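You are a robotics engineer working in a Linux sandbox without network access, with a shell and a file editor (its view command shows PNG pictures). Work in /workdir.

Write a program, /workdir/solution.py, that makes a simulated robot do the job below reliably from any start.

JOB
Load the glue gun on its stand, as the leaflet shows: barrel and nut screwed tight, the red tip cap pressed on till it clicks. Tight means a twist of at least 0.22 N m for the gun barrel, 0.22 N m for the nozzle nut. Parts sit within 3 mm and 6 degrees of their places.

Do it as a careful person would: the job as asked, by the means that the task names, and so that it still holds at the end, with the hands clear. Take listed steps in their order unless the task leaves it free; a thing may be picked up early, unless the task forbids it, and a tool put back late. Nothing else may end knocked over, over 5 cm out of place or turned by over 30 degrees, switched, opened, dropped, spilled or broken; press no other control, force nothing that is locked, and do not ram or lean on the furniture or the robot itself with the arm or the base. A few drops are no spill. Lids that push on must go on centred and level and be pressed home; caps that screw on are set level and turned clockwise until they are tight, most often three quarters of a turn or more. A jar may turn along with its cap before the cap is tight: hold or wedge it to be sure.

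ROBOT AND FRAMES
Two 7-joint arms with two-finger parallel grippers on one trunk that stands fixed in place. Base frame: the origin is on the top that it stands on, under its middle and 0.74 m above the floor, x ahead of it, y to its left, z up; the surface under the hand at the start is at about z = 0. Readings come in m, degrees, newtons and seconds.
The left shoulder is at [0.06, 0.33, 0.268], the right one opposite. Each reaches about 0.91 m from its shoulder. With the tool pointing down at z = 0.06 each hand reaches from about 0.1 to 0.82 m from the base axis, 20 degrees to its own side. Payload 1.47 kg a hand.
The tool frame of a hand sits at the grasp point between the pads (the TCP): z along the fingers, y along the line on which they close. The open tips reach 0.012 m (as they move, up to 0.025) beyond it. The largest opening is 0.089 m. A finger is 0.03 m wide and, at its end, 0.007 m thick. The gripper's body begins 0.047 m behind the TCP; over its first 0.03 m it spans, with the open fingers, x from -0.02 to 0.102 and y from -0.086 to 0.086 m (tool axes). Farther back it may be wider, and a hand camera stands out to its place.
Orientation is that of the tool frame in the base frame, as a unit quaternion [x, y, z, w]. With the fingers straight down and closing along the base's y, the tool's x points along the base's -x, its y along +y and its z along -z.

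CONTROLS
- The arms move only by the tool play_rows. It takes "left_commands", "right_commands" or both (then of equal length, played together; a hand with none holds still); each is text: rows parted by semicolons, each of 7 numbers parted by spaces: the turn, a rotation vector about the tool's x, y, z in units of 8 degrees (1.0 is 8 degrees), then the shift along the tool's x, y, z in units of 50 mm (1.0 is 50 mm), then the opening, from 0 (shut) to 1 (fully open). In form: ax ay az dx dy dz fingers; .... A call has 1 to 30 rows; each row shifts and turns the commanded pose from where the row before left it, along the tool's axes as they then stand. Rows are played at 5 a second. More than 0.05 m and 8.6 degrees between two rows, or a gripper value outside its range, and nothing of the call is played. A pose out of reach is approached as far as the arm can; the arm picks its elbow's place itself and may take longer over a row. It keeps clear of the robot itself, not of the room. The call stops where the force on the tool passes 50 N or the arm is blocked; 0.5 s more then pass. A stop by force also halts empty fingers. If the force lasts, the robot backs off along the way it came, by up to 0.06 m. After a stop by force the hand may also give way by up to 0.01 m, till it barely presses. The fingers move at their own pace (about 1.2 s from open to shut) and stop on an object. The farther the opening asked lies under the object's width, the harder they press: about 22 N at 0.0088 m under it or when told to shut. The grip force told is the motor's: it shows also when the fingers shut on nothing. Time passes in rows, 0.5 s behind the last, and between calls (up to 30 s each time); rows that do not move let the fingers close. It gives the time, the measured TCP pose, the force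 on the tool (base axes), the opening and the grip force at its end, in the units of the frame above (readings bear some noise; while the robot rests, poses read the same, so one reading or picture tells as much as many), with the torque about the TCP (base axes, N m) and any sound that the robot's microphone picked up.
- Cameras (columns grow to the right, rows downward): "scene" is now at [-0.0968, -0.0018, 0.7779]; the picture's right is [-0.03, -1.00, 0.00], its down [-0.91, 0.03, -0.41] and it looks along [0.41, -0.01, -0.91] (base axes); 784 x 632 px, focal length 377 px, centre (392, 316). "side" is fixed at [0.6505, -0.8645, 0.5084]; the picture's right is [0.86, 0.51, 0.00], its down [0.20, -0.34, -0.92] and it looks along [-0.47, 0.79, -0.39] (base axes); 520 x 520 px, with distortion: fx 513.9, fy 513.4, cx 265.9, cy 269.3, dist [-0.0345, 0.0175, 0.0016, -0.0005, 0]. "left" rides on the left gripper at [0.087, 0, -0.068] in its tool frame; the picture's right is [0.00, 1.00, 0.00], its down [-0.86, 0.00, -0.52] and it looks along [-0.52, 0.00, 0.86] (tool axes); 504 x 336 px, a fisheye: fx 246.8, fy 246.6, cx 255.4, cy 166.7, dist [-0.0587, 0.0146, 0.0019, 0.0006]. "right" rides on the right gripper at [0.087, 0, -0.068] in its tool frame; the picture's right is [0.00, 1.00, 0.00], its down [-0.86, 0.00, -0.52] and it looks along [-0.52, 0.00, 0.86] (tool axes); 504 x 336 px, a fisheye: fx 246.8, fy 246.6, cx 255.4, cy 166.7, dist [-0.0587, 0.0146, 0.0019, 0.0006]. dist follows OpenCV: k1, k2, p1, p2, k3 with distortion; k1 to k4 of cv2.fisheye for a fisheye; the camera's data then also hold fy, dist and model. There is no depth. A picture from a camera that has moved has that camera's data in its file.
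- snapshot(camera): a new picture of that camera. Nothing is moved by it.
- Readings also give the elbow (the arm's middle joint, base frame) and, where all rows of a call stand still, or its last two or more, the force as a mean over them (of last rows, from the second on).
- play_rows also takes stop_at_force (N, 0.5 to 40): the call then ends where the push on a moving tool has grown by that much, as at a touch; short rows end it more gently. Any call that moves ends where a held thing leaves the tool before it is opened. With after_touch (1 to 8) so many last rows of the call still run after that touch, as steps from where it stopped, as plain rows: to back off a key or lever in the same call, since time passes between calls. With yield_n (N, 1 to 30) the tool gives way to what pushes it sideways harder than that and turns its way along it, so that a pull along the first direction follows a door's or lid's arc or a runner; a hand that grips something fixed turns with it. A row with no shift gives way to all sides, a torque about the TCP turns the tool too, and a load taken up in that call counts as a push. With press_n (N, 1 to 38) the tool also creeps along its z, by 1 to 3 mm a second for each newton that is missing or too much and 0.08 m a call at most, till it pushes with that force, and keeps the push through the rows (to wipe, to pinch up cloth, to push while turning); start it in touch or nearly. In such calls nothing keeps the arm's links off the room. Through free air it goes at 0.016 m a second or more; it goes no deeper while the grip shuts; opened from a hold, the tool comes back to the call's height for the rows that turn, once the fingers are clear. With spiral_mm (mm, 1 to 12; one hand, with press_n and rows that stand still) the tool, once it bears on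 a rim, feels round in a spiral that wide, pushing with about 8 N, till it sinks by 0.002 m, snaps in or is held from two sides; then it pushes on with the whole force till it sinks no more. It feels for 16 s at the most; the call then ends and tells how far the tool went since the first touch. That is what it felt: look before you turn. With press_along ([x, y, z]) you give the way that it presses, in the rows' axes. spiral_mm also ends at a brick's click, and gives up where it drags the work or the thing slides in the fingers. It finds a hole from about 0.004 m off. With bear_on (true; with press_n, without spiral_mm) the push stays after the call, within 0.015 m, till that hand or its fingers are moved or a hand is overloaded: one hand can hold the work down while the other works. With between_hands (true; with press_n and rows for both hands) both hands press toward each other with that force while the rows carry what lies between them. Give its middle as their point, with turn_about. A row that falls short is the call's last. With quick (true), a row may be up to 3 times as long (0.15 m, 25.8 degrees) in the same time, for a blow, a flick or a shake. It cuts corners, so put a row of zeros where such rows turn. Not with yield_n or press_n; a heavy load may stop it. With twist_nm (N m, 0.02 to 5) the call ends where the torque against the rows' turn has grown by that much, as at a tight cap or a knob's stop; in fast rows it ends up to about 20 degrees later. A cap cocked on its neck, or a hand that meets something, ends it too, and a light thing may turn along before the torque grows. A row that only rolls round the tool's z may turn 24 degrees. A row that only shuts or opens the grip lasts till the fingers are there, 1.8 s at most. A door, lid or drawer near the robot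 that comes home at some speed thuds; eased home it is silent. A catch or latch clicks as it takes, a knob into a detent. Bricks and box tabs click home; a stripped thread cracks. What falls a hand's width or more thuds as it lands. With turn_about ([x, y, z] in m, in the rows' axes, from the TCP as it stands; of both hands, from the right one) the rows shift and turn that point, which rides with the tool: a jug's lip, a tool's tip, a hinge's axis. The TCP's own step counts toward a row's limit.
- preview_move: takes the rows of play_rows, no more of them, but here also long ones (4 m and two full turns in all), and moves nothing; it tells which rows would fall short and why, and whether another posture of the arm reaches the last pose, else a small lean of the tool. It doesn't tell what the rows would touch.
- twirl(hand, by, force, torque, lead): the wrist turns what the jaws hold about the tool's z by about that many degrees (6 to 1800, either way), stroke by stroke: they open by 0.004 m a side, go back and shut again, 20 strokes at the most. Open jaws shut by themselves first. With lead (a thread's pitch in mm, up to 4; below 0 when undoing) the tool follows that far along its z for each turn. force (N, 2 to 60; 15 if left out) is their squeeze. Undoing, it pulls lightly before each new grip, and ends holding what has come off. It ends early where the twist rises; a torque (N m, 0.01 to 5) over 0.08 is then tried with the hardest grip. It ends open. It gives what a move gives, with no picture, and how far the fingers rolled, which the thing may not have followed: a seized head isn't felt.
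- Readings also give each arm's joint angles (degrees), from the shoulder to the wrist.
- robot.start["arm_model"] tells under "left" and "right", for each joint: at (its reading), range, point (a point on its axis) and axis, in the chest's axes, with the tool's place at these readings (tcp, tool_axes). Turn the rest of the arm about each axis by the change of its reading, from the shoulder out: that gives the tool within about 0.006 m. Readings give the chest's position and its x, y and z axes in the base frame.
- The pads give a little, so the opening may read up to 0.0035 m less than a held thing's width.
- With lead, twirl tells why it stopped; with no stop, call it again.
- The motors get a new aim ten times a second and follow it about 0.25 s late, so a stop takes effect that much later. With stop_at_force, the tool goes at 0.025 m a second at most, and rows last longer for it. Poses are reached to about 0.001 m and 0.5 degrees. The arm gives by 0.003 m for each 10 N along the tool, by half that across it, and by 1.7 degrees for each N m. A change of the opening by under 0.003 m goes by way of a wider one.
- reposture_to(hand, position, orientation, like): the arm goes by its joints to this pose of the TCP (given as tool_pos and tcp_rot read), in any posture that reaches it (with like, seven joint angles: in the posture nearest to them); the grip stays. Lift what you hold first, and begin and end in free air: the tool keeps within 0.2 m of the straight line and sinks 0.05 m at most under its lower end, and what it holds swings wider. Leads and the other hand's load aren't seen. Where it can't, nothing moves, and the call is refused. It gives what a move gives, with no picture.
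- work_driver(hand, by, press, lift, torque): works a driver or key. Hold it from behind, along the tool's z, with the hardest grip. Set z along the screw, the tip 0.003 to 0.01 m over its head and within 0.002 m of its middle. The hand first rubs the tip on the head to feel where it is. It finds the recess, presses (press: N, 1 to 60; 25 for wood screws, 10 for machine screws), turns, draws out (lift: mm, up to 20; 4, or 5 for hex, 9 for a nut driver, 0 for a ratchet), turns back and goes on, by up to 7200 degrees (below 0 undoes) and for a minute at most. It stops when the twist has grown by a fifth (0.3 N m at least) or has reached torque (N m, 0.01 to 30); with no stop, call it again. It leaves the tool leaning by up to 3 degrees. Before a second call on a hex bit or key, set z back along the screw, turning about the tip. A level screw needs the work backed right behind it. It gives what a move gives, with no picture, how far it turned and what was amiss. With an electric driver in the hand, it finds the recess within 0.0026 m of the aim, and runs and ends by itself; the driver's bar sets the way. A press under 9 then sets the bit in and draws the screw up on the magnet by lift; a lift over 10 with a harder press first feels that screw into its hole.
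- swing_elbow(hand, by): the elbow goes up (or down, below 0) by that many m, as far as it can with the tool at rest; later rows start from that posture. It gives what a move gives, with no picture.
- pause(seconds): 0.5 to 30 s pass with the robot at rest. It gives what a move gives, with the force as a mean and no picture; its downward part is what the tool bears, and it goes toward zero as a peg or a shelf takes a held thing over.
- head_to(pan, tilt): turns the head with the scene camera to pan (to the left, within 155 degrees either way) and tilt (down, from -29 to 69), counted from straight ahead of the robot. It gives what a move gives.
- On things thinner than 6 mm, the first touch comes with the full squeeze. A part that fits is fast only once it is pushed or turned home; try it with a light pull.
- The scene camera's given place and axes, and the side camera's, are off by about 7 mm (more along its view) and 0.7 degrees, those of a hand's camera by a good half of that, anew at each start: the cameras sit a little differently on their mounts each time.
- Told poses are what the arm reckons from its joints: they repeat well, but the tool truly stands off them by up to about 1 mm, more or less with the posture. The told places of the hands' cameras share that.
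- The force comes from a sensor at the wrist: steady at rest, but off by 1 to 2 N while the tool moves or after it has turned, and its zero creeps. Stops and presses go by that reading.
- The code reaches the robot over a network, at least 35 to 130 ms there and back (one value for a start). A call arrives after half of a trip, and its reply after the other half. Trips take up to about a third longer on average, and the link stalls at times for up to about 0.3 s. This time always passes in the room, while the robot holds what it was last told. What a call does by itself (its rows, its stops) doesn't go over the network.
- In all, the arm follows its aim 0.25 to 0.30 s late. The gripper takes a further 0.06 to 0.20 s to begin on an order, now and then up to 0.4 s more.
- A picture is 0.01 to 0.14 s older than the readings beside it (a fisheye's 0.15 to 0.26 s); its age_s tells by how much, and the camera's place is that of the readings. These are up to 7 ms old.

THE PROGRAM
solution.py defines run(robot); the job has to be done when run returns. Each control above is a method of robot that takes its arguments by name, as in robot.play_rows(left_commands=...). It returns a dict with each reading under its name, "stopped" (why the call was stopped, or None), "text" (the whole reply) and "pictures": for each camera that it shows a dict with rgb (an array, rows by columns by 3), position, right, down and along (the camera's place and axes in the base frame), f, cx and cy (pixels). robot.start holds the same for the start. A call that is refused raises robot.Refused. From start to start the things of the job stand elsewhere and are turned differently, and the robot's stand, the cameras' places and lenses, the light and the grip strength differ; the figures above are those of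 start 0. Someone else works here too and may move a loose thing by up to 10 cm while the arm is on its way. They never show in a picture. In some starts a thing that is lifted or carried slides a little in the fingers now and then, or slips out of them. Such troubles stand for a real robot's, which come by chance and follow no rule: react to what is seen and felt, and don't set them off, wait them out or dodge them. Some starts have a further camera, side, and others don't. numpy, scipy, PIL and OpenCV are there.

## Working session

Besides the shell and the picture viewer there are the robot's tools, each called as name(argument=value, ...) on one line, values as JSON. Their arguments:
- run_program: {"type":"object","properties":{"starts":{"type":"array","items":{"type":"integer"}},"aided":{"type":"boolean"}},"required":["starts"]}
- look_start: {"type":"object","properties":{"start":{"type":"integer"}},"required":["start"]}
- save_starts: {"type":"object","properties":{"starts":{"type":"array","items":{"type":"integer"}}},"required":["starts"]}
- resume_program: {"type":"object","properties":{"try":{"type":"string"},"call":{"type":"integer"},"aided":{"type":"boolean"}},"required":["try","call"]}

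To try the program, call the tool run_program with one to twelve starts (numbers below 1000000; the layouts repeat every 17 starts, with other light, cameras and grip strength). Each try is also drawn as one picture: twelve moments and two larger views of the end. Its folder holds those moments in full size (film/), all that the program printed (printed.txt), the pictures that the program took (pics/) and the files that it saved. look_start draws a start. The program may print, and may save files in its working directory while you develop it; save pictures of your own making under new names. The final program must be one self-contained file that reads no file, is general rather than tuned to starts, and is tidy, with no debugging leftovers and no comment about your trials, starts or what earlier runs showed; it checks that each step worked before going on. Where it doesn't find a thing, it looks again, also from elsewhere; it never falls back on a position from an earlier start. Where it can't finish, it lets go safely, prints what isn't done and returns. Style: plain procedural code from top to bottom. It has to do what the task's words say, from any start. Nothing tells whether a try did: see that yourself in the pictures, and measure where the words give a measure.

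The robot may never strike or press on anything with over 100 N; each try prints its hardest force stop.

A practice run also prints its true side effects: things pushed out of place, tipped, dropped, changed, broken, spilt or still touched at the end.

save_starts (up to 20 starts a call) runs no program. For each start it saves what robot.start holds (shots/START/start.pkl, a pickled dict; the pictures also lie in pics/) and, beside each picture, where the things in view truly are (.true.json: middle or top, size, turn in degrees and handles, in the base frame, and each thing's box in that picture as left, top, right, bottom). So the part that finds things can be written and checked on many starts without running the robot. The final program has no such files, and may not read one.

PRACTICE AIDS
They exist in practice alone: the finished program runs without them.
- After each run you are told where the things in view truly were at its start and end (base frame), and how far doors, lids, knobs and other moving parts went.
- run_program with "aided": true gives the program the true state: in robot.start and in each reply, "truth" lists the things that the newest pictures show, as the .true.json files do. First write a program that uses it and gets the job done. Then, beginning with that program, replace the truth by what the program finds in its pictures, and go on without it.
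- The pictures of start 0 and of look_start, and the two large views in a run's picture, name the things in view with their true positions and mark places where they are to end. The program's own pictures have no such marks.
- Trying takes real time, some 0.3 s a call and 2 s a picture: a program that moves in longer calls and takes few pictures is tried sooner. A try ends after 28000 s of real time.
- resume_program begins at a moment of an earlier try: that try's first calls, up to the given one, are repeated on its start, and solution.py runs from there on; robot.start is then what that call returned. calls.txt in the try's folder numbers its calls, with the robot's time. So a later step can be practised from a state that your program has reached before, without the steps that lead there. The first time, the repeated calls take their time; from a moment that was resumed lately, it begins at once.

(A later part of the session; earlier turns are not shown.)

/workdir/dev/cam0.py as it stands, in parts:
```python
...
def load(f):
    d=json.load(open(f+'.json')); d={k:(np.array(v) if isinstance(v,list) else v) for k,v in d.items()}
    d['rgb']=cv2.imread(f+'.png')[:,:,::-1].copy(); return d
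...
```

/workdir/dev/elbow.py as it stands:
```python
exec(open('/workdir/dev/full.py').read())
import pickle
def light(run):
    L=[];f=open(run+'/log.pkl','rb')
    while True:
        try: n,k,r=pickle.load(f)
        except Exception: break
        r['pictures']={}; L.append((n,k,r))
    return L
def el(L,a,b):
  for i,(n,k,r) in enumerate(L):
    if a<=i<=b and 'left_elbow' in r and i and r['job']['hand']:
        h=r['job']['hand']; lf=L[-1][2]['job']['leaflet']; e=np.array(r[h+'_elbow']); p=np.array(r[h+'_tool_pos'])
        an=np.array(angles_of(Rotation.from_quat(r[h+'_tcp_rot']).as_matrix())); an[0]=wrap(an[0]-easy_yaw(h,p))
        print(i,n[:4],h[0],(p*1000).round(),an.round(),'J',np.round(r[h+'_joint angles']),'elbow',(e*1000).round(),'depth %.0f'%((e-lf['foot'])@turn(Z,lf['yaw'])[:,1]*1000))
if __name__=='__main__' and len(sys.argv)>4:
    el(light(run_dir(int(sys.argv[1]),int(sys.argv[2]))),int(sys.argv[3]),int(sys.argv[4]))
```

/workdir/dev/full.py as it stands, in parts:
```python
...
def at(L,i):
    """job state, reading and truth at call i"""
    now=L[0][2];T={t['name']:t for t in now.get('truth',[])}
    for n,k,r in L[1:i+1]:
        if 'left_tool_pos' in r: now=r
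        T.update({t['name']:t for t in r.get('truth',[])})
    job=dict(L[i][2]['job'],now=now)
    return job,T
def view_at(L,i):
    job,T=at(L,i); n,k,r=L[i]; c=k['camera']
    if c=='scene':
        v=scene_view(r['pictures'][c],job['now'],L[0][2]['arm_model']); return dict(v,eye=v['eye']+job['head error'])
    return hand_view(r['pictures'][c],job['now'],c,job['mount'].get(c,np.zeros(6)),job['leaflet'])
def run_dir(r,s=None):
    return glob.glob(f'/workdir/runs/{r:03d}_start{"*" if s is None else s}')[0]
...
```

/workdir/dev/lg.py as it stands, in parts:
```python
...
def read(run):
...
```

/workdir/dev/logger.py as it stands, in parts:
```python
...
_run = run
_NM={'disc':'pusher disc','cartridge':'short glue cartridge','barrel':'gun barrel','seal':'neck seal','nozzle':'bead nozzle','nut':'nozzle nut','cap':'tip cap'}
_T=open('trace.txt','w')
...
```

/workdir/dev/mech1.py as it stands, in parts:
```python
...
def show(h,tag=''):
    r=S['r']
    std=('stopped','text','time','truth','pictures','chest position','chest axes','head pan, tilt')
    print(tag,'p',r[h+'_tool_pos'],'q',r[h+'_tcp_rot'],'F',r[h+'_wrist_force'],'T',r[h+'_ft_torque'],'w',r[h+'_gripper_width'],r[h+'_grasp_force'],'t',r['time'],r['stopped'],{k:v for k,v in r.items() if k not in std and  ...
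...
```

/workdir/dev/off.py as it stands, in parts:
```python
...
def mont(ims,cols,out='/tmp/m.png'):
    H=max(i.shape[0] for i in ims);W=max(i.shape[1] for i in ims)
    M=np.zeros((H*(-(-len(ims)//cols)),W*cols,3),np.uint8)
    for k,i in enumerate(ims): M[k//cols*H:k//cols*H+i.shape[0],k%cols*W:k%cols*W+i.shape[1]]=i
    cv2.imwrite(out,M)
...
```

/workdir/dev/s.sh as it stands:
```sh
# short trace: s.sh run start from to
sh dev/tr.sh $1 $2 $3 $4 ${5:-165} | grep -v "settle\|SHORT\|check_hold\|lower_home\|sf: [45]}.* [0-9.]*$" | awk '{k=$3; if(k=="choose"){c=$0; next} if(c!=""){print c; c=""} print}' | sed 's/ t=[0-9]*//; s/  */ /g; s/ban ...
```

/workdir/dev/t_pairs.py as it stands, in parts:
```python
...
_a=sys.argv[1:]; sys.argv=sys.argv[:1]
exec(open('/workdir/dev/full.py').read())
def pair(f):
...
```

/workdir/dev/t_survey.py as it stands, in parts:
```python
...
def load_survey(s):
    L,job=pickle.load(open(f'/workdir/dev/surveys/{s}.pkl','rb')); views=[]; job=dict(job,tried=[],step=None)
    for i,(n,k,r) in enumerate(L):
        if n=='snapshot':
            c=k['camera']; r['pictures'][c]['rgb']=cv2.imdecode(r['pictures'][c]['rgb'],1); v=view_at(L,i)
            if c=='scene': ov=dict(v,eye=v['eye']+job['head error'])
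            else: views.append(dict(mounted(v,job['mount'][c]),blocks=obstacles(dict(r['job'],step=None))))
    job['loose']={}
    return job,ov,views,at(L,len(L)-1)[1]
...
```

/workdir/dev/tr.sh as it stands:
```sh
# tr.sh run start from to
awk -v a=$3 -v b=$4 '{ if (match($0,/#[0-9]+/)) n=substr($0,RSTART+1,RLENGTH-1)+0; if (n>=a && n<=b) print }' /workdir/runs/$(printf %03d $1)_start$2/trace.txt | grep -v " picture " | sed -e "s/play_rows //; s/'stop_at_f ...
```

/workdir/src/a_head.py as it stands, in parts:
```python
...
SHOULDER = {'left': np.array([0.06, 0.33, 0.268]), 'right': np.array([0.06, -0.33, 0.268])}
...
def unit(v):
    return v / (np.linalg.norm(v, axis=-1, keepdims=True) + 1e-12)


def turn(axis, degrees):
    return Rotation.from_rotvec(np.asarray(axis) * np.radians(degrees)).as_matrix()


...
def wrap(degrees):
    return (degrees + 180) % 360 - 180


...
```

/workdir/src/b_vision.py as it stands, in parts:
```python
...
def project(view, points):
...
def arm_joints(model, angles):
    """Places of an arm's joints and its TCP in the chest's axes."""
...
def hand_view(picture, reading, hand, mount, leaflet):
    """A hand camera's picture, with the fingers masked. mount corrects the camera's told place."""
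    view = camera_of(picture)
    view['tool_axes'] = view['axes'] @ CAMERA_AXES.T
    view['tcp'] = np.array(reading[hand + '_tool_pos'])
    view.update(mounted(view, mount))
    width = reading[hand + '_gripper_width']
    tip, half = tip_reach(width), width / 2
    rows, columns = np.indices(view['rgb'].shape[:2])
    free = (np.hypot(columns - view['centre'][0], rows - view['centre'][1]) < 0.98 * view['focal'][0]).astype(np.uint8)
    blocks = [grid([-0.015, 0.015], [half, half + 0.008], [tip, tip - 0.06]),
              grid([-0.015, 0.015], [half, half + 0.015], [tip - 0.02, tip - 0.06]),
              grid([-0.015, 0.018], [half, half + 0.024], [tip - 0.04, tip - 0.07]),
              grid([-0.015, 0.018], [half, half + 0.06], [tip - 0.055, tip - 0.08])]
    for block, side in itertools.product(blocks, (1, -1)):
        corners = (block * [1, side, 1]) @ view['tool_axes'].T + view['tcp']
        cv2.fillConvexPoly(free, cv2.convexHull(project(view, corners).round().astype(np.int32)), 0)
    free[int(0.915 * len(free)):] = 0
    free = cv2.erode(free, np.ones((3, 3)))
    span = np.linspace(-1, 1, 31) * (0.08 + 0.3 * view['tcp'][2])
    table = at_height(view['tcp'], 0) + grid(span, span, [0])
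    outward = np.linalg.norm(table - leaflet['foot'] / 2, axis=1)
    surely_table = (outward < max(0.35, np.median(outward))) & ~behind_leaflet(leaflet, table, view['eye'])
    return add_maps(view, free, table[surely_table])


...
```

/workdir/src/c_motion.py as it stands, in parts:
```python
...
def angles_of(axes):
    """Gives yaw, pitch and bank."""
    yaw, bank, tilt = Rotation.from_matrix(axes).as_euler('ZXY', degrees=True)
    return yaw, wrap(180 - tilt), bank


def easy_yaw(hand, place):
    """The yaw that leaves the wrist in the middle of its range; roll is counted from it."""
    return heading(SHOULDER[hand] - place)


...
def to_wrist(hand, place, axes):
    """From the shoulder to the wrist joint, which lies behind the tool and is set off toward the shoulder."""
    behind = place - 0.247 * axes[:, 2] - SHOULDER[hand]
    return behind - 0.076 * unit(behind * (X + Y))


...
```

```bash
cd /workdir && export OMP_NUM_THREADS=1 && python3 dev/events.py 24; grep -n "inspect\|locate\|blocked\|limit\|left the" runs/024_start126/trace.txt | grep -v "short" | cut -c1-170; cat > dev/wall.py <<'E'
import sys
_a=sys.argv[1:]; sys.argv=sys.argv[:1]
exec(open('/workdir/dev/elbow.py').read())
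for run in sorted(sum([glob.glob('/workdir/runs/%03d_*'%int(a)) for a in _a],[])):
    L=light(run); lf=L[-1][2]['job']['leaflet']; R=[]
    for i,(n,k,r) in enumerate(L):
        if 'left_elbow' in r:
            for h in SHOULDER:
                J=arm_joints(L[0][2]['arm_model'][h],r[h+'_joint angles'])+r['chest position']
                d=(J-lf['foot'])@turn(Z,lf['yaw'])[:,1]; R.append((round(d.max()*1000),i,h[0],int(d.argmax()),n[:5]))
    print(run[-12:],sorted(R)[::-1][:4])
E
python3 dev/wall.py 24
```

```text
024_start121 disc: T h=-0.001689 | cartridge: T put i T | nozzle: T spiral spiral spiral spiral 
024_start122 disc: miss@46 i i T | barrel: T spiral | seal: T spiral 
024_start123 disc: i i i T h=-0.001867 | seal: T spiral | nozzle: T spiral h=0.002758 
024_start124 barrel: miss@82 i i T h=0.001813 | nozzle: T spiral | cap: T put i T spiral 
024_start126 disc: i i T BLOCK@75 put i i miss@103 i i T spiral spiral spiral spiral lower_home!@144 put i T spiral spiral spiral spiral lower_home!@182 SLIP@185 put i i T | barrel: T spiral spiral spiral spiral lower_home!@267 put i T | seal: T spiral 
024_start128 disc: i T | seal: T spiral 
024_start130 disc: i T spiral | nozzle: T spiral | nut: T put i T 
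024_start132 cartridge: T spiral | barrel: T spiral | seal: T spiral 
024_start133 disc: i i T put i T | cartridge: T put i T | seal: T spiral | nozzle: T put i T put i T 
024_start135 disc: T spiral | barrel: T put i T | seal: T spiral | nut: T put i T | cap: T spiral 
19:#50 t=100 inspect  disc [135.4 221.0 8.5] -> {disc [135.5 219.9 0.0] score:1.154}  cpu 6
20:#50 t=100 locate  disc [135.4 221.0 8.5] -> None  cpu 6
27:#60 t=123 inspect  barrel [187.2 43.9 49.9] -> {barrel [186.3 43.6 0.0] score:0.8104}  cpu 10
28:#60 t=123 locate  barrel [187.2 43.9 49.9] -> None  cpu 10
49:    #75 t=170 play_rows {} [328.3 31.2 62.4] F [0.4, -0.3, -0.1] w 0.0334 27.7 stopped in row 18 (left hand): the arm was blocked (forearm on something outside); the c
65:#96 t=212 inspect  disc [315.8 -27.3 8.5] False -> {disc [316.4 -27.2 0.0] score:1.179}  cpu 10
66:#96 t=212 inspect  disc [329.1 26.5 41.3] -> {disc [316.4 -27.2 0.0] score:1.179}  cpu 21
67:#96 t=212 locate  disc [329.1 26.5 41.3] -> None  cpu 21
86:#121 t=269 inspect  disc [359.6 -66.6 8.5] False -> {disc [360.0 -65.9 0.0] score:1.172}  cpu 9
87:#121 t=269 inspect  disc [316.4 -27.2 8.5] -> {disc [360.0 -65.9 0.0] score:1.172}  cpu 17
88:#121 t=269 locate  disc [316.4 -27.2 8.5] -> None  cpu 17
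120:#159 t=408 inspect  disc [311.4 34.4 9.8] -> {disc [311.3 33.7 0.0] score:1.179}  cpu 6
121:#159 t=408 locate  disc [311.4 34.4 9.8] -> None  cpu 6
144:    #185 t=518 play_rows {} [342.4 5.1 48.3] F [0.4, -0.5, -0.4] w 0.0 22.6 stopped in row 16 (left hand): the held thing left the tool; the commanded pose is now the
160:#206 t=557 inspect  disc [339.3 -45.8 8.5] False -> {disc [340.0 -45.9 0.0] score:1.184}  cpu 8
161:#206 t=557 inspect  disc [342.3 5.8 30.6] -> {disc [340.0 -45.9 0.0] score:1.184}  cpu 15
162:#206 t=557 locate  disc [342.3 5.8 30.6] -> None  cpu 15
227:#282 t=742 inspect  barrel [191.2 94.5 61.8] -> {barrel [190.2 93.4 0.0] score:0.8554}  cpu 11
228:#282 t=742 locate  barrel [191.2 94.5 61.8] -> None  cpu 11
024_start121 [(96, 194, 'l', 7, 'play_'), (96, 193, 'l', 7, 'play_'), (96, 191, 'l', 7, 'play_'), (96, 190, 'l', 7, 'play_')]
024_start122 [(70, 215, 'l', 6, 'repos'), (70, 214, 'l', 6, 'play_'), (70, 212, 'l', 6, 'play_'), (70, 211, 'l', 6, 'play_')]
024_start123 [(95, 110, 'l', 6, 'repos'), (95, 109, 'l', 6, 'play_'), (95, 107, 'l', 6, 'play_'), (95, 106, 'l', 6, 'play_')]
024_start124 [(-38, 157, 'r', 6, 'play_'), (-39, 164, 'r', 7, 'play_'), (-39, 163, 'r', 7, 'play_'), (-39, 162, 'r', 7, 'play_')]
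024_start126 [(133, 76, 'l', 2, 'play_'), (133, 75, 'l', 2, 'play_'), (104, 64, 'l', 2, 'play_'), (103, 3, 'l', 6, 'repos')]
024_start128 [(56, 102, 'l', 6, 'play_'), (56, 101, 'l', 6, 'play_'), (56, 99, 'l', 6, 'play_'), (56, 96, 'l', 6, 'play_')]
024_start130 [(70, 225, 'l', 6, 'repos'), (70, 224, 'l', 6, 'play_'), (70, 222, 'l', 6, 'play_'), (70, 221, 'l', 6, 'play_')]
024_start132 [(-65, 1, 'l', 7, 'play_'), (-65, 0, 'l', 6, 'start'), (-71, 88, 'r', 7, 'play_'), (-71, 87, 'r', 7, 'play_')]
024_start133 [(72, 298, 'l', 6, 'twirl'), (72, 297, 'l', 6, 'play_'), (72, 296, 'l', 6, 'play_'), (72, 294, 'l', 6, 'play_')]
024_start135 [(-11, 224, 'r', 6, 'play_'), (-12, 229, 'r', 7, 'play_'), (-12, 227, 'r', 6, 'play_'), (-13, 231, 'r', 6, 'play_')]
```

```bash
cd /workdir && export OMP_NUM_THREADS=1 && sh dev/s.sh 24 126 60 80 150; python3 dev/elbow.py 24 126 58 80; sh dev/s.sh 24 126 128 146 110;  sh dev/s.sh 24 126 255 268 110
```

```text
#60 inspect barrel [187 43 49] -> {barrel [186 43 0] score:0.8104} cpu 10
#60 locate barrel [187 43 49] -> None cpu 10
#60 survey ->
{[459 -0 0] yaw:-41 score:0.2083}
{[478 -200 0] yaw:-45 score:0.6628}
{left:{[281 -114 0] yaw:314.6} right:{[281 -114 0] yaw:314.9}}
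{left:[-3 0 8 4 -5 0] right:[0 1 0 -10 -2 -2]}
{cap [211 -28 0] score:1.058}
{nut [385 -213 0] score:1.102}
{seal [459 -181 24] score:0.8386}
{cartridge [323 -245 0] score:1.038}
{nozzle [398 -135 0] score:0.8349}
{disc [135 219 0] score:1.154}
{barrel [186 43 0] score:0.8104} cpu 51
#66 choose -> <left [139 221 29] roll -116 pitch -38 cost 11 room 20 w34 p7>
#72 take disc -> True | held {disc [-14 0 26] axis:[607 -0 -794] score:1.621}
#73 choose -> <left [341 10 30] roll -30 pitch -37 cost 7 room 15 >
 #75 {} [328 31 62] F [0.4, -0.3, -0] w 0.0334 27 18 (left hand): the arm was blocked (forearm on something outside); the com 
#77 put_down -> [329 26 41]
59 play l [188.  44. 161.] [100.   0.  -0.] J [ 30. -31.  35. 152.  21.  56.  82.] elbow [-55. 361. 541.] depth -70
63 play l [185. 131. 161.] [-80.  -0.  -0.] J [ 65. -47.  -8. 166.  -6.  61. -75.] elbow [ -9. 496. 505.] depth 61
64 play l [184. 148. 200.] [-116.    0.    0.] J [  72.  -55.  -14.  162.  -12.   73. -104.] elbow [  6. 534. 478.] depth 100
67 play l [139. 221.  56.] [-116.  -38.    0.] J [  73.  -32.  -61.  171.   -9.   60. -139.] elbow [ 65. 473. 529.] depth 93
69 play l [139. 220.  56.] [-116.  -38.    0.] J [  73.  -33.  -61.  172.   -9.   60. -138.] elbow [ 63. 475. 528.] depth 93
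70 play l [139. 220.  30.] [-116.  -37.   -0.] J [  80.  -25.  -68.  172.   -6.   51. -143.] elbow [ 91. 443. 542.] depth 88
71 play l [140. 220.  30.] [-116.  -37.   -0.] J [  80.  -25.  -68.  172.   -6.   51. -143.] elbow [ 90. 443. 542.] depth 87
74 play l [241. 115. 249.] [-73. -38.   0.] J [ 60. -47. -33. 154.  15.  66. -93.] elbow [ -7. 505. 499.] depth 69
75 play l [328.  31.  62.] [-39. -37.  -2.] J [ 137.  -31.  -90.  152.   85.   -5. -136.] elbow [207. 395. 519.] depth 129
76 play l [328.  31.  62.] [-39. -37.  -2.] J [ 137.  -31.  -91.  152.   85.   -5. -136.] elbow [207. 395. 519.] depth 129
77 play l [328.  32.  92.] [-39. -37.  -2.] J [ 116.  -18.  -71.  156.   74.    8. -118.] elbow [138. 375. 552.] depth 68
79 play l [330.  25. 160.] [-100.    0.   -0.] J [ 78.  -8. -29. 136.  -5.  50. -96.] elbow [ 86. 329. 565.] depth -1
#132 take disc -> True | held {disc [-6 0 25] axis:[1 -0 -1000] score:1.066}
#133 choose -> <left [284 -120 77] roll 0 pitch 0 cost 1 room 23 >
 #136 {sf: 3} [284 -120 93] F [0.1, -0.1, -0] w 0.0334 28.4
 #137 {sf: 3} [284 -120 91] F [0.1, 0.1, 0] w 0.0334 27 5 (left hand): TOUCH
 #138 {'press_n': 3, 'spiral_mm': 4} [285 -122 91] F [-0.3, 1.5, 3] w 0.0334 28.3
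 #139 {sf: 3} [285 -122 91] F [-0.2, -0.1, 1] w 0.0334 28 4 (left hand): TOUCH
 #140 {'press_n': 3, 'spiral_mm': 4} [286 -122 91] F [0.0, 0.8, 3] w 0.0334 27.5
 #141 {sf: 3} [286 -123 91] F [0.0, 0.0, 1] w 0.0334 27 4 (left hand): TOUCH
 #142 {'press_n': 3, 'spiral_mm': 4} [287 -125 91] F [0.2, 0.5, 3] w 0.0334 27.4
 #143 {sf: 12} [286 -125 91] F [0.9, -0.1, 1] w 0.0334 28 9 (left hand): TOUCH
 #144 {'press_n': 12, 'spiral_mm': 4} [288 -125 91] F [0.4, 0.6, 7] w 0.0334 27.6
 #145 {sf: 20} [283 -118 109] F [0.2, 0.3, -0] w 0.0334 28.5
#255 take barrel -> True | held {barrel [1 0 82] axis:[-4 -0 -1000] score:0.7482}
#256 choose -> <left [281 -114 124] roll 0 pitch 0 cost 0 room 62 >
 #259 {sf: 3} [280 -113 241] F [0.4, -0.3, -1] w 0.0524 28.1
 #260 {sf: 3} [281 -113 222] F [-0.4, 0.1, -1] w 0.0517 28 7 (left hand): TOUCH
 #261 {'press_n': 3, 'spiral_mm': 4} [280 -113 146] F [0.0, -0.1, -1] w 0.0517 27.5
 #262 {sf: 3} [280 -113 142] F [-0.9, -0.3, -2] w 0.0517 27 3 (left hand): TOUCH
 #263 {'press_n': 3, 'spiral_mm': 4} [281 -114 141] F [4.0, 2.6, 1] w 0.0513 26.2
 #264 {sf: 3} [281 -114 141] F [2.4, 0.5, 0] w 0.0513 26 2 (left hand): TOUCH
 #265 {'press_n': 3, 'spiral_mm': 4} [285 -114 142] F [2.7, 0.4, 1] w 0.0509 26.2
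 #266 {sf: 12} [285 -115 142] F [2.5, -1.3, 0] w 0.0509 26 3 (left hand): TOUCH
 #267 {'press_n': 12, 'spiral_mm': 4} [285 -115 139] F [1.8, 4.4, 7] w 0.0509 26.5
 #268 {sf: 20} [284 -114 256] F [0.0, -0.3, -0] w 0.0509 26.4
```

```bash
cd /workdir && export OMP_NUM_THREADS=1 && cat > /tmp/a.py <<'E'
exec(open('/workdir/dev/full.py').read())
L=read(run_dir(24,126))
for i in (60,96,121,137,159,206): t=at(L,i)[1]['pusher disc']; print(i,t['centre'],t['tilt'])
for i in range(259,269):
    T=at(L,i)[1]; print(i,[(T[n]['centre'],T[n]['tilt']) for n in ('gun barrel','short glue cartridge')], L[i][2]['text'].split('head pan')[1][20:200].replace('\n',' ') if 'press_n' in L[i][1] else '')
ims=[]
for i in list(range(43,51))+list(range(88,97))+list(range(113,122))+list(range(198,207)):
    if L[i][0]=='snapshot':
        v=view_at(L,i); u=project(v,np.array(at(L,i)[1]['pusher disc']['centre']))
        ims.append(cv2.resize(cv2.getRectSubPix(v['rgb'][...,::-1].astype(np.uint8),(70,70),tuple(map(float,u))),(210,210),interpolation=cv2.INTER_CUBIC))
mont(ims,6)
E
timeout 500 python3 /tmp/a.py; grep "settle" runs/024_start126/trace.txt | grep "^#96 \|^#121 \|^#206 \|^#50 " | sed 's/.*-> //' | cut -c1-90
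```

```text
60 [0.135, 0.22, 0.009] 0
96 [0.316, -0.027, 0.009] 180
121 [0.36, -0.066, 0.009] 180
137 [0.282, -0.116, 0.074] 180
159 [0.311, 0.034, 0.009] 180
206 [0.34, -0.046, 0.009] 0
259 [([0.279, -0.115, 0.194], 4), ([0.282, -0.115, 0.103], 0)] 
260 [([0.281, -0.114, 0.177], 1), ([0.282, -0.115, 0.103], 0)] 
261 [([0.281, -0.114, 0.101], 1), ([0.282, -0.115, 0.103], 0)]  hardest press of base, trunk or arm so far: 234 N stops so far: 1
262 [([0.281, -0.115, 0.097], 0), ([0.282, -0.115, 0.103], 0)] 
263 [([0.282, -0.115, 0.098], 1), ([0.282, -0.115, 0.103], 0)]  hardest press of base, trunk or arm so far: 234 N stops so far: 1
264 [([0.282, -0.115, 0.098], 1), ([0.282, -0.115, 0.103], 0)] 
265 [([0.284, -0.116, 0.098], 4), ([0.284, -0.115, 0.104], 3)]  hardest press of base, trunk or arm so far: 234 N stops so far: 1
266 [([0.284, -0.116, 0.098], 4), ([0.284, -0.116, 0.104], 3)] 
267 [([0.284, -0.116, 0.098], 4), ([0.284, -0.116, 0.104], 4)]  hardest press of base, trunk or arm so far: 234 N stops so far: 1
268 [([0.282, -0.115, 0.215], 4), ([0.281, -0.115, 0.103], 0)] 
{disc [135.5 219.9 0.0] score:1.154}  cpu 1
{disc [135.5 220.1 17.0] axis:[-0.0 -0.0 -1000.0] score:1.005}  cpu 1
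{disc [133.2 226.9 5.2] axis:[269.1 -807.4 525.0] score:0.755}  cpu 1
{disc [138.4 213.6 13.4] axis:[-391.9 744.7 -540.2] score:0.6632}  cpu 1
{disc [316.4 -27.2 0.0] score:1.179}  cpu 1
{disc [316.4 -27.3 17.0] axis:[-0.0 -0.0 -1000.0] score:1.129}  cpu 1
{disc [323.0 -27.6 17.1] axis:[-1000.0 0.0 0.0] score:0.5366}  cpu 1
{disc [317.0 -19.8 5.3] axis:[-69.8 -838.6 540.2] score:0.6186}  cpu 1
{disc [360.0 -65.9 0.0] score:1.172}  cpu 1
{disc [360.0 -66.0 17.0] axis:[-0.0 -0.0 -1000.0] score:1.117}  cpu 1
{disc [366.4 -64.5 17.1] axis:[-976.3 -216.4 0.0] score:0.5387}  cpu 1
{disc [340.0 -45.9 0.0] score:1.184}  cpu 1
{disc [340.0 -45.8 17.0] axis:[-0.0 -0.0 -1000.0] score:1.018}  cpu 1
{disc [346.4 -44.0 17.1] axis:[-970.3 -241.9 0.0] score:0.5387}  cpu 1
{disc [332.5 -48.3 4.4] axis:[801.1 279.6 529.2] score:0.5751}  cpu 1
```

View /tmp/m.png

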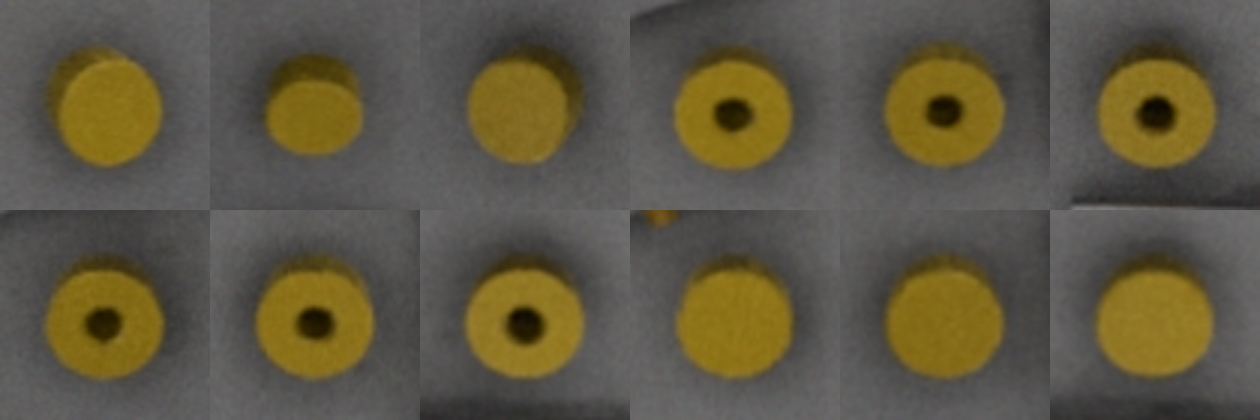

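```bash
cd /workdir && export OMP_NUM_THREADS=1 && cat > dev/mkposes.py <<'E'
exec(open('/workdir/dev/elbow.py').read())
R=[]
for run in sorted(glob.glob('/workdir/runs/01[2-5]_*')+glob.glob('/workdir/runs/0[2-9]*')):
    if not os.path.exists(run+'/log.pkl'): continue
    L=light(run)
    for i,(n,k,r) in enumerate(L):
        if n=='play_rows' and r.get('job') and r['job']['hand']:
            h=r['job']['hand']; R.append((run[-12:],i,h,np.array(r[h+'_tool_pos']),Rotation.from_quat(r[h+'_tcp_rot']).as_matrix(),np.array(r[h+'_joint angles']),np.array(r[h+'_elbow']),r['job'].get('leaflet'),r['job'].get('stand')))
    if 'arm_model' in L[0][2]: M=L[0][2]['arm_model']
pickle.dump((R,M),open('/workdir/dev/poses.pkl','wb')); print(len(R))
E
timeout 550 python3 dev/mkposes.py; cat > /tmp/a.py <<'E'
exec(open('/workdir/dev/full.py').read())
R,M=pickle.load(open('/workdir/dev/poses.pkl','rb'))
J=arm_joints(M['left'],R[0][5]); print(np.linalg.norm(np.diff(J,axis=0),axis=1).round(4), np.linalg.norm(R[0][6]-SHOULDER[R[0][2]]))
A,B=.2977,.3512; D=[]
for run,i,h,p,a,j,e,lf,st in R:
    w=to_wrist(h,p,a); s=np.clip(np.linalg.norm(w),.1,.64); side=unit(np.cross(w,Z))
    up=turn(side,np.degrees(np.arccos((A*A+s*s-B*B)/(2*A*s))))@unit(w)*A; f=unit(w-up)
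    d=e-SHOULDER[h]-up
    D.append([np.cross(a[:,2],f)@side,abs(a[:,2]@side),s,abs(d@side),d@np.cross(Z,side),np.linalg.norm(w[:2]),abs(j[4]),j[5]])
D=np.array(D)
import matplotlib; matplotlib.use('Agg'); import matplotlib.pyplot as P
fig,ax=P.subplots(1,3,figsize=(15,5)); o=D[:,3].argsort(); D=D[o]
c=ax[0].scatter(D[:,0],D[:,1],c=D[:,3],s=12,cmap='jet'); P.colorbar(c); ax[0].set_xlabel('p'); ax[0].set_ylabel('l')
ax[1].scatter(D[:,0],D[:,2],c=D[:,3],s=12,cmap='jet'); ax[1].set_xlabel('p'); ax[1].set_ylabel('span')
ax[2].scatter(D[:,2],D[:,3],c=D[:,0],s=8,cmap='jet'); ax[2].set_xlabel('span'); ax[2].set_ylabel('swing')
P.tight_layout(); P.savefig('/tmp/m.png',dpi=85)
E
timeout 200 python3 /tmp/a.py
```

```text
6212
[0.   0.29 0.05 0.35 0.   0.12 0.15] 0.29816448480662483Traceback (most recent call last):
  File "/tmp/a.py", line 11, in <module>
    import matplotlib; matplotlib.use('Agg'); import matplotlib.pyplot as P
    ^^^^^^^^^^^^^^^^^
ModuleNotFoundError: No module named 'matplotlib'
```

View /tmp/m.png

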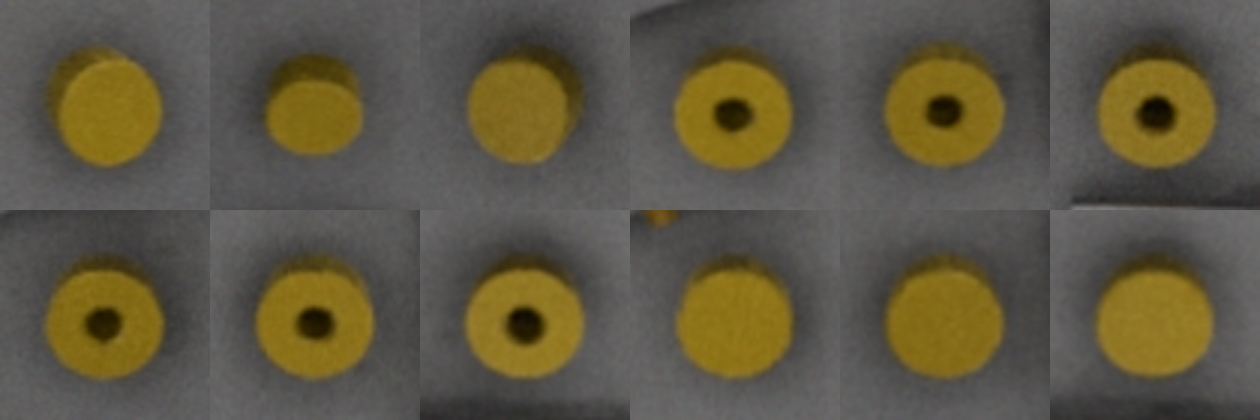

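```bash
cd /workdir && export OMP_NUM_THREADS=1 && head -10 /tmp/a.py > /tmp/b.py && cat >> /tmp/b.py <<'E'
print('p range',np.percentile(D[:,0],[0,1,50,99,100]))
D[:,0]*=np.sign(np.median(D[:,0]))
pe=[-1,-.2,0,.15,.3,.45,.6,.8,1.01]
for col,edges,nm in ((1,[0,.1,.25,.4,.55,1],'l'),(2,[0,.15,.18,.22,.26,.3,.4,.7],'span')):
  print(nm,'\\ p',pe)
  for a,b in zip(edges,edges[1:]):
    print('%.2f'%a,' '.join('%4d:%3d/%3d'%(m.sum(),np.median(D[m,3])*1000,D[m,3].max()*1000) if m.any() else ' '*12 for m in [(D[:,col]>=a)&(D[:,col]<b)&(D[:,0]>=c)&(D[:,0]<d) for c,d in zip(pe,pe[1:])]))
last=None
for (run,i,h,p,a,j,e,lf,st),d in zip(R,D):
    if d[3]>0.17 and (last is None or last[0]!=run or i-last[1]>15):
        an=np.array(angles_of(a)); an[0]=wrap(an[0]-easy_yaw(h,p)); print(run,i,h[0],(p*1000).round(),an.round(),j.round(),d[:4].round(2))
    if d[3]>0.17: last=(run,i)
E
timeout 200 python3 /tmp/b.py | sed 's/\. / /g; s/\.\]/]/g' | tr -s ' ' | cut -c1-150
```

```text
[0 0.29 0.05 0.35 0 0.12 0.15] 0.29816448480662483
p range [-0.66 0.29 0.91 1 1 ]
l \ p [-1, -0.2, 0, 0.15, 0.3, 0.45, 0.6, 0.8, 1.01]
0.00 3:230/230 2: 1/ 1 3: 2/ 5 125: 4/150 1233: 10/171 4349: 21/293
0.10 27: 15/ 25 18: 14/ 18 19: 18/152 42: 29/185 188: 25/213
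0.25 5: 21/160 5: 15/ 20 1: 61/ 61 22: 9/151 27: 62/148
0.40 3: 57/ 58 3:130/130 3:128/128 6:105/126 3: 9/125 10: 21/217 
0.55 14: 35/169 3:133/164 10:198/297 42:199/296 30:205/293 14:208/244 2:142/144
span \ p [-1, -0.2, 0, 0.15, 0.3, 0.45, 0.6, 0.8, 1.01]
0.00 4:228/230 1: 57/ 57 26:201/242 18:208/243 14:210/244 39:194/199
0.15 11: 82/169 2:149/164 1:160/160 2:128/128 8:105/201 15: 4/125 69: 22/128 63: 28/148
0.18 2: 21/ 21 1: 5/ 5 5:207/297 15:190/296 51: 13/293 170: 10/185 248: 61/293
0.22 5: 57/ 58 7: 17/130 5: 15/207 49: 2/ 80 246: 12/171 500: 26/231
0.26 2: 21/ 21 33: 19/178 18: 14/ 18 34: 5/ 30 123: 3/102 1026: 38/240
0.30 10: 17/ 30 620: 10/162 1401: 21/257
0.40 79: 17/ 50 1289: 9/206
/012_start17 91 r [ 218 -487 159] [70 -0 0] [ -3 -63 -39 166 -36 74 -38] [0.97 0 0.2 0.19]
/012_start18 147 r [191 74 100] [ -2 -59 -0] [-39 -64 108 165 -18 -78 63] [-0.66 0.05 0.14 0.23]
/012_start18 269 r [ 225 -200 200] [-154 -0 -1] [ -6 -70 35 161 32 85 120] [1 0.01 0.22 0.21]
/012_start19 132 r [ 130 -528 159] [70 -0 -0] [-26 -70 -42 167 -39 80 -35] [0.98 0 0.19 0.21]
/012_start25 68 l [370 352 160] [-70 0 0] [ 66 -60 -62 150 -51 77 -27] [0.91 0 0.27 0.24]
/012_start25 105 l [324 117 160] [-70 0 0] [105 -43 -61 146 -42 65 -36] [0.9 0 0.3 0.19]
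/012_start25 129 l [460 352 160] [-70 -0 -0] [ 82 -45 -76 134 -47 68 -33] [0.89 0 0.35 0.2 ]
/012_start25 166 l [311 144 160] [-70 0 0] [ 99 -49 -57 150 -43 68 -35] [0.91 0 0.27 0.2 ]
/012_start25 240 l [235 440 160] [-70 0 0] [ 6 -66 -36 168 -33 76 -40] [0.98 0 0.19 0.18]
/012_start31 50 l [156 200 53] [74 12 -0] [ 77 -66 -65 181 -52 64 93] [0.83 0.17 0.11 0.2 ]
/012_start31 95 l [146 223 86] [73 9 -4] [ 74 -79 -51 181 -42 82 96] [0.97 0.11 0.11 0.19]
/012_start31 154 l [145 215 94] [75 11 -3] [ 72 -77 -47 181 -36 78 92] [0.97 0.14 0.12 0.18]
/012_start31 213 l [152 238 68] [70 7 -8] [ 76 -76 -58 181 -49 82 100] [0.95 0.05 0.11 0.2 ]
/012_start31 242 l [ 42 187 64] [135 45 -23] [ 80 -55 -84 182 -28 62 97] [0.68 0.54 0.12 0.22]
/013_start14 277 r [ 307 -334 27] [ 64 -60 -0] [ 52 -39 -110 168 30 33 -146] [0.35 0.78 0.21 0.18]
s/015_start4 3 r [ 402 -358 350] [-175 -0 0] [ 72 -50 -47 119 -35 99 -148] [0.99 0 0.42 0.21]
s/015_start4 72 r [ 273 -298 129] [ 66 -52 0] [ 11 -59 -68 176 -4 55 -103] [0.67 0.69 0.15 0.23]
/020_start18 186 r [153 -57 193] [-58 0 0] [ 18 -51 46 152 36 73 26] [0.96 0 0.27 0.18]
/020_start18 348 r [154 -56 190] [-58 -0 0] [ 18 -51 46 152 36 72 26] [0.96 0 0.27 0.19]
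/020_start19 346 r [ 334 -341 131] [ 63 -55 0] [ 24 -92 -97 168 -50 57 -63] [0.52 0.78 0.18 0.29]
/020_start31 194 r [ 342 -324 161] [-35 0 0] [-50 -49 49 156 38 67 3] [0.93 0 0.25 0.18]
s/020_start4 3 r [ 402 -358 350] [-175 0 0] [ 72 -50 -47 119 -35 99 -148] [0.99 0 0.42 0.21]
s/020_start4 152 r [ 343 -265 161] [70 -0 -0] [ 69 -51 -52 154 -41 69 -35] [0.92 0 0.26 0.19]
s/020_start4 215 r [106 -26 161] [-70 -0 -0] [ 26 -45 52 152 38 65 38] [0.91 0 0.27 0.17]
/022_start66 176 r [113 -26 382] [-38 -13 -0] [ 34 -51 30 128 20 85 15] [0.98 0.16 0.4 0.17]
/022_start66 247 r [113 -24 381] [-39 -13 0] [ 30 -52 32 128 22 87 13] [0.98 0.16 0.4 0.19]
/022_start66 294 r [112 -26 382] [-39 -13 0] [ 31 -53 32 128 22 86 14] [0.98 0.16 0.4 0.19]
/022_start66 341 r [112 -26 382] [-39 -13 0] [ 32 -52 31 128 21 87 14] [0.98 0.16 0.4 0.18]
023_start102 136 r [ 470 -194 74] [-55 -38 -5] [-66 -39 103 153 14 5 69] [0.26 0.57 0.27 0.18]
023_start102 181 r [236 11 161] [-50 -0 -0] [ -59 -57 87 115 -121 -79 175] [0.89 0 0.34 0.18]
023_start102 271 r [ 281 -115 168] [-3 1 -0] [ -67 -60 74 132 -123 -82 118] [0.93 0.01 0.28 0.21]
023_start107 67 r [-136 -230 161] [-100 -0 -0] [-160 -69 -43 165 -40 80 137] [0.97 0 0.2 0.21]
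023_start107 111 r [-149 -401 161] [100 0 0] [-115 -68 -43 165 -40 79 -64] [0.97 0 0.2 0.21]
023_start107 135 r [ 281 -330 160] [100 -0 0] [ 39 -62 -38 166 -34 74 -70] [0.97 0 0.2 0.18]
023_start107 159 r [ 250 -179 159] [-101 0 -0] [ -7 -59 43 163 38 72 68] [0.95 0 0.22 0.19]
023_start108 3 r [ 513 -415 351] [-169 0 0] [ 99 -56 -65 96 -51 107 -151] [1 0 0.51 0.2 ]
023_start116 198 r [156 -68 199] [-105 -0 -0] [ 21 -51 42 152 33 73 75] [0.97 0 0.27 0.18]
023_start116 221 r [ 341 -326 160] [100 -0 0] [ 55 -53 -51 156 -41 69 -66] [0.93 0.01 0.25 0.2 ]
024_start130 158 r [118 -12 199] [-78 -0 0] [ 22 -44 50 145 34 70 48] [0.95 0 0.31 0.17]
024_start133 207 r [156 -67 200] [-105 -0 -0] [ 19 -52 43 152 34 74 73] [0.97 0 0.27 0.18]
024_start133 238 r [ 336 -336 59] [ 63 -60 -0] [ 46 -43 -100 167 26 32 -134] [0.35 0.82 0.2 0.2 ]
024_start135 129 r [ 298 -352 200] [85 -0 -0] [ 50 -68 -43 157 -39 85 -46] [0.99 0 0.24 0.23]
```

```bash
cd /workdir && export OMP_NUM_THREADS=1 && cat > dev/mkmoves.py <<'E'
exec(open('/workdir/dev/elbow.py').read())
R=[]
for run in sorted(glob.glob('/workdir/runs/0[2-9]*')):
    if not os.path.exists(run+'/log.pkl'): continue
    L=light(run); prev=L[0][2]
    for i,(n,k,r) in enumerate(L):
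        if n=='play_rows' and r.get('job') and r['job']['hand'] and len(k)==1 and not r['stopped'] and 'out of reach' not in r['text']:
            h=r['job']['hand']; rows=np.array([[float(v) for v in q.split()] for q in k[h+'_commands'].split(';')])
            R.append((run[-12:],i,h,rows,np.array(prev[h+'_joint angles']),np.array(r[h+'_joint angles']),r['time']-prev['time']))
        if 'left_elbow' in r: prev=r
    if 'arm_model' in L[0][2]: M=L[0][2]['arm_model']
pickle.dump((R,M),open('/workdir/dev/moves.pkl','wb')); print(len(R)); print(M['left'])
E
timeout 550 python3 dev/mkmoves.py; cat > /tmp/a.py <<'E'
exec(open('/workdir/dev/full.py').read())
R,M=pickle.load(open('/workdir/dev/moves.pkl','rb'))
def fk(model,angles):
    points = np.array(model['point'] + [model['tcp']]); axes = np.vstack([unit(np.array(model['axis'])),model['tool_axes']])
    for i, change in enumerate(np.subtract(angles, model['at'])):
        rotation = turn(axes[i], change)
        points[i:] = (points[i:] - points[i]) @ rotation.T + points[i]; axes[i:] = axes[i:] @ rotation.T
    return points,axes
def sim(model,q,rows,W=np.ones(7)):
    for row in np.repeat(rows/2,2,axis=0):
        P,A=fk(model,q); J=np.vstack([A[:7].T,np.cross(A[:7],P[7]-P[:7]).T])
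        q=q+np.degrees(W*(np.linalg.pinv(J*W)@np.r_[np.radians(row[:3]*8)@A[7:],row[3:6]*.05@A[7:]]))
    return q
if __name__=='__main__':
  big=[r for r in R if len(r[3])>8][::25]; E=[]
  for run,i,h,rows,q0,q1,dt in big:
    q=sim(M[h],q0,rows); a,b=fk(M[h],q)[0],fk(M[h],q1)[0]; E.append([np.linalg.norm(a[3]-b[3]),np.linalg.norm(a[7]-b[7])])
    if len(E)<9: print(q0.round(),q1.round(),(q-q1).round())
  print(len(E),np.percentile(E,[50,80,95,100],axis=0)*1000)
  still=[r for r in R if np.abs(r[3][:,:6]).max()<0.01]; print(len(still),np.percentile([np.abs(r[5]-r[4]).max() for r in still],[50,90,100]))
E
timeout 300 python3 /tmp/a.py
```

```text
3580
{'at': [43.51, 3.94, 5.36, 96.0, -0.27, 80.26, -131.0], 'range': [[-175.0, 175.0], [-116.0, 118.0], [-175.0, 175.0], [-3.0, 181.0], [-175.0, 175.0], [-95.0, 178.0], [-175.0, 175.0]], 'point': [[0.06, 0.33, 0.0], [0.06, 0.33, 0.0], [0.0746, 0.3162, 0.2923], [0.109, 0.2767, 0.2888], [0.3399, 0.0126, 0.3061], [0.3399, 0.0126, 0.3061], [0.3895, -0.0445, 0.2089]], 'axis': [[0.0, 0.0, -1.0], [0.6885, 0.7253, 0.0], [-0.0498, 0.0473, -0.9976], [0.7531, 0.6579, -0.0064], [-0.6473, 0.7426, 0.1722], [0.7536, 0.6573, -0.0017], [0.0034, -0.0012, 1.0]], 'slides': [False, False, False, False, False, False, False], 'tcp': [0.389, -0.0443, 0.0591], 'tool_axes': [[-1.0, -0.0016, 0.0034], [-0.0016, 1.0, 0.0012], [-0.0034, 0.0012, -1.0]]}
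[ 61.  -5.   2. 101.  -0.  84.   0.] [ 59.   3.   4. 110.   0.  68. -60.] [ 3. -1. -2.  1. -0. -0.  0.]
[-27.  28.  -2.  91.   1.  62. -70.] [-16.  25. -32.  99.  15.  60.  60.] [-1. -1.  2.  1. -2. -0.  1.]
[ 13.  -3.   1. 132.   0.  51.  70.] [ 16.  -3.  -1. 132.   0.  50. -70.] [ 1.  0. -1. -0. -0.  0.  0.]
[-17.  28.   5.  90.  -3.  62. -68.] [ 18. -51.  46. 152.  36.  72.  26.] [ 1. -3.  0.  2.  1.  1. -0.]
[ 45. -34. -20. 138. -11.  74. -59.] [ 14. -30.   6. 144.   3.  66.  67.] [ 1.  0. -1.  0. -0.  0.  0.]
[ 55. -26.  11. 170.  -2.  60. -15.] [ 15.  -2. -22. 144.  10.  62.  16.] [-1. -0. -0.  0. -2.  0. -1.]
[  2. -34.  -1. 159.  -1.  54. -70.] [-14. -39.  12. 155.   8.  64.  -8.] [ 0. -0. -0.  0. -0.  0. -0.]
[  8. -23.  27. 145.  12.  56.  60.] [ 33. -25.   3. 134.   2.  71. -72.] [ 0. -1. -0.  0. -0.  0.  0.]
65 [[  3.21   3.4 ]
 [ 10.87   9.86]
 [ 21.22  16.48]
 [189.86  21.66]]
734 [0.1 0.1 1. ]
```

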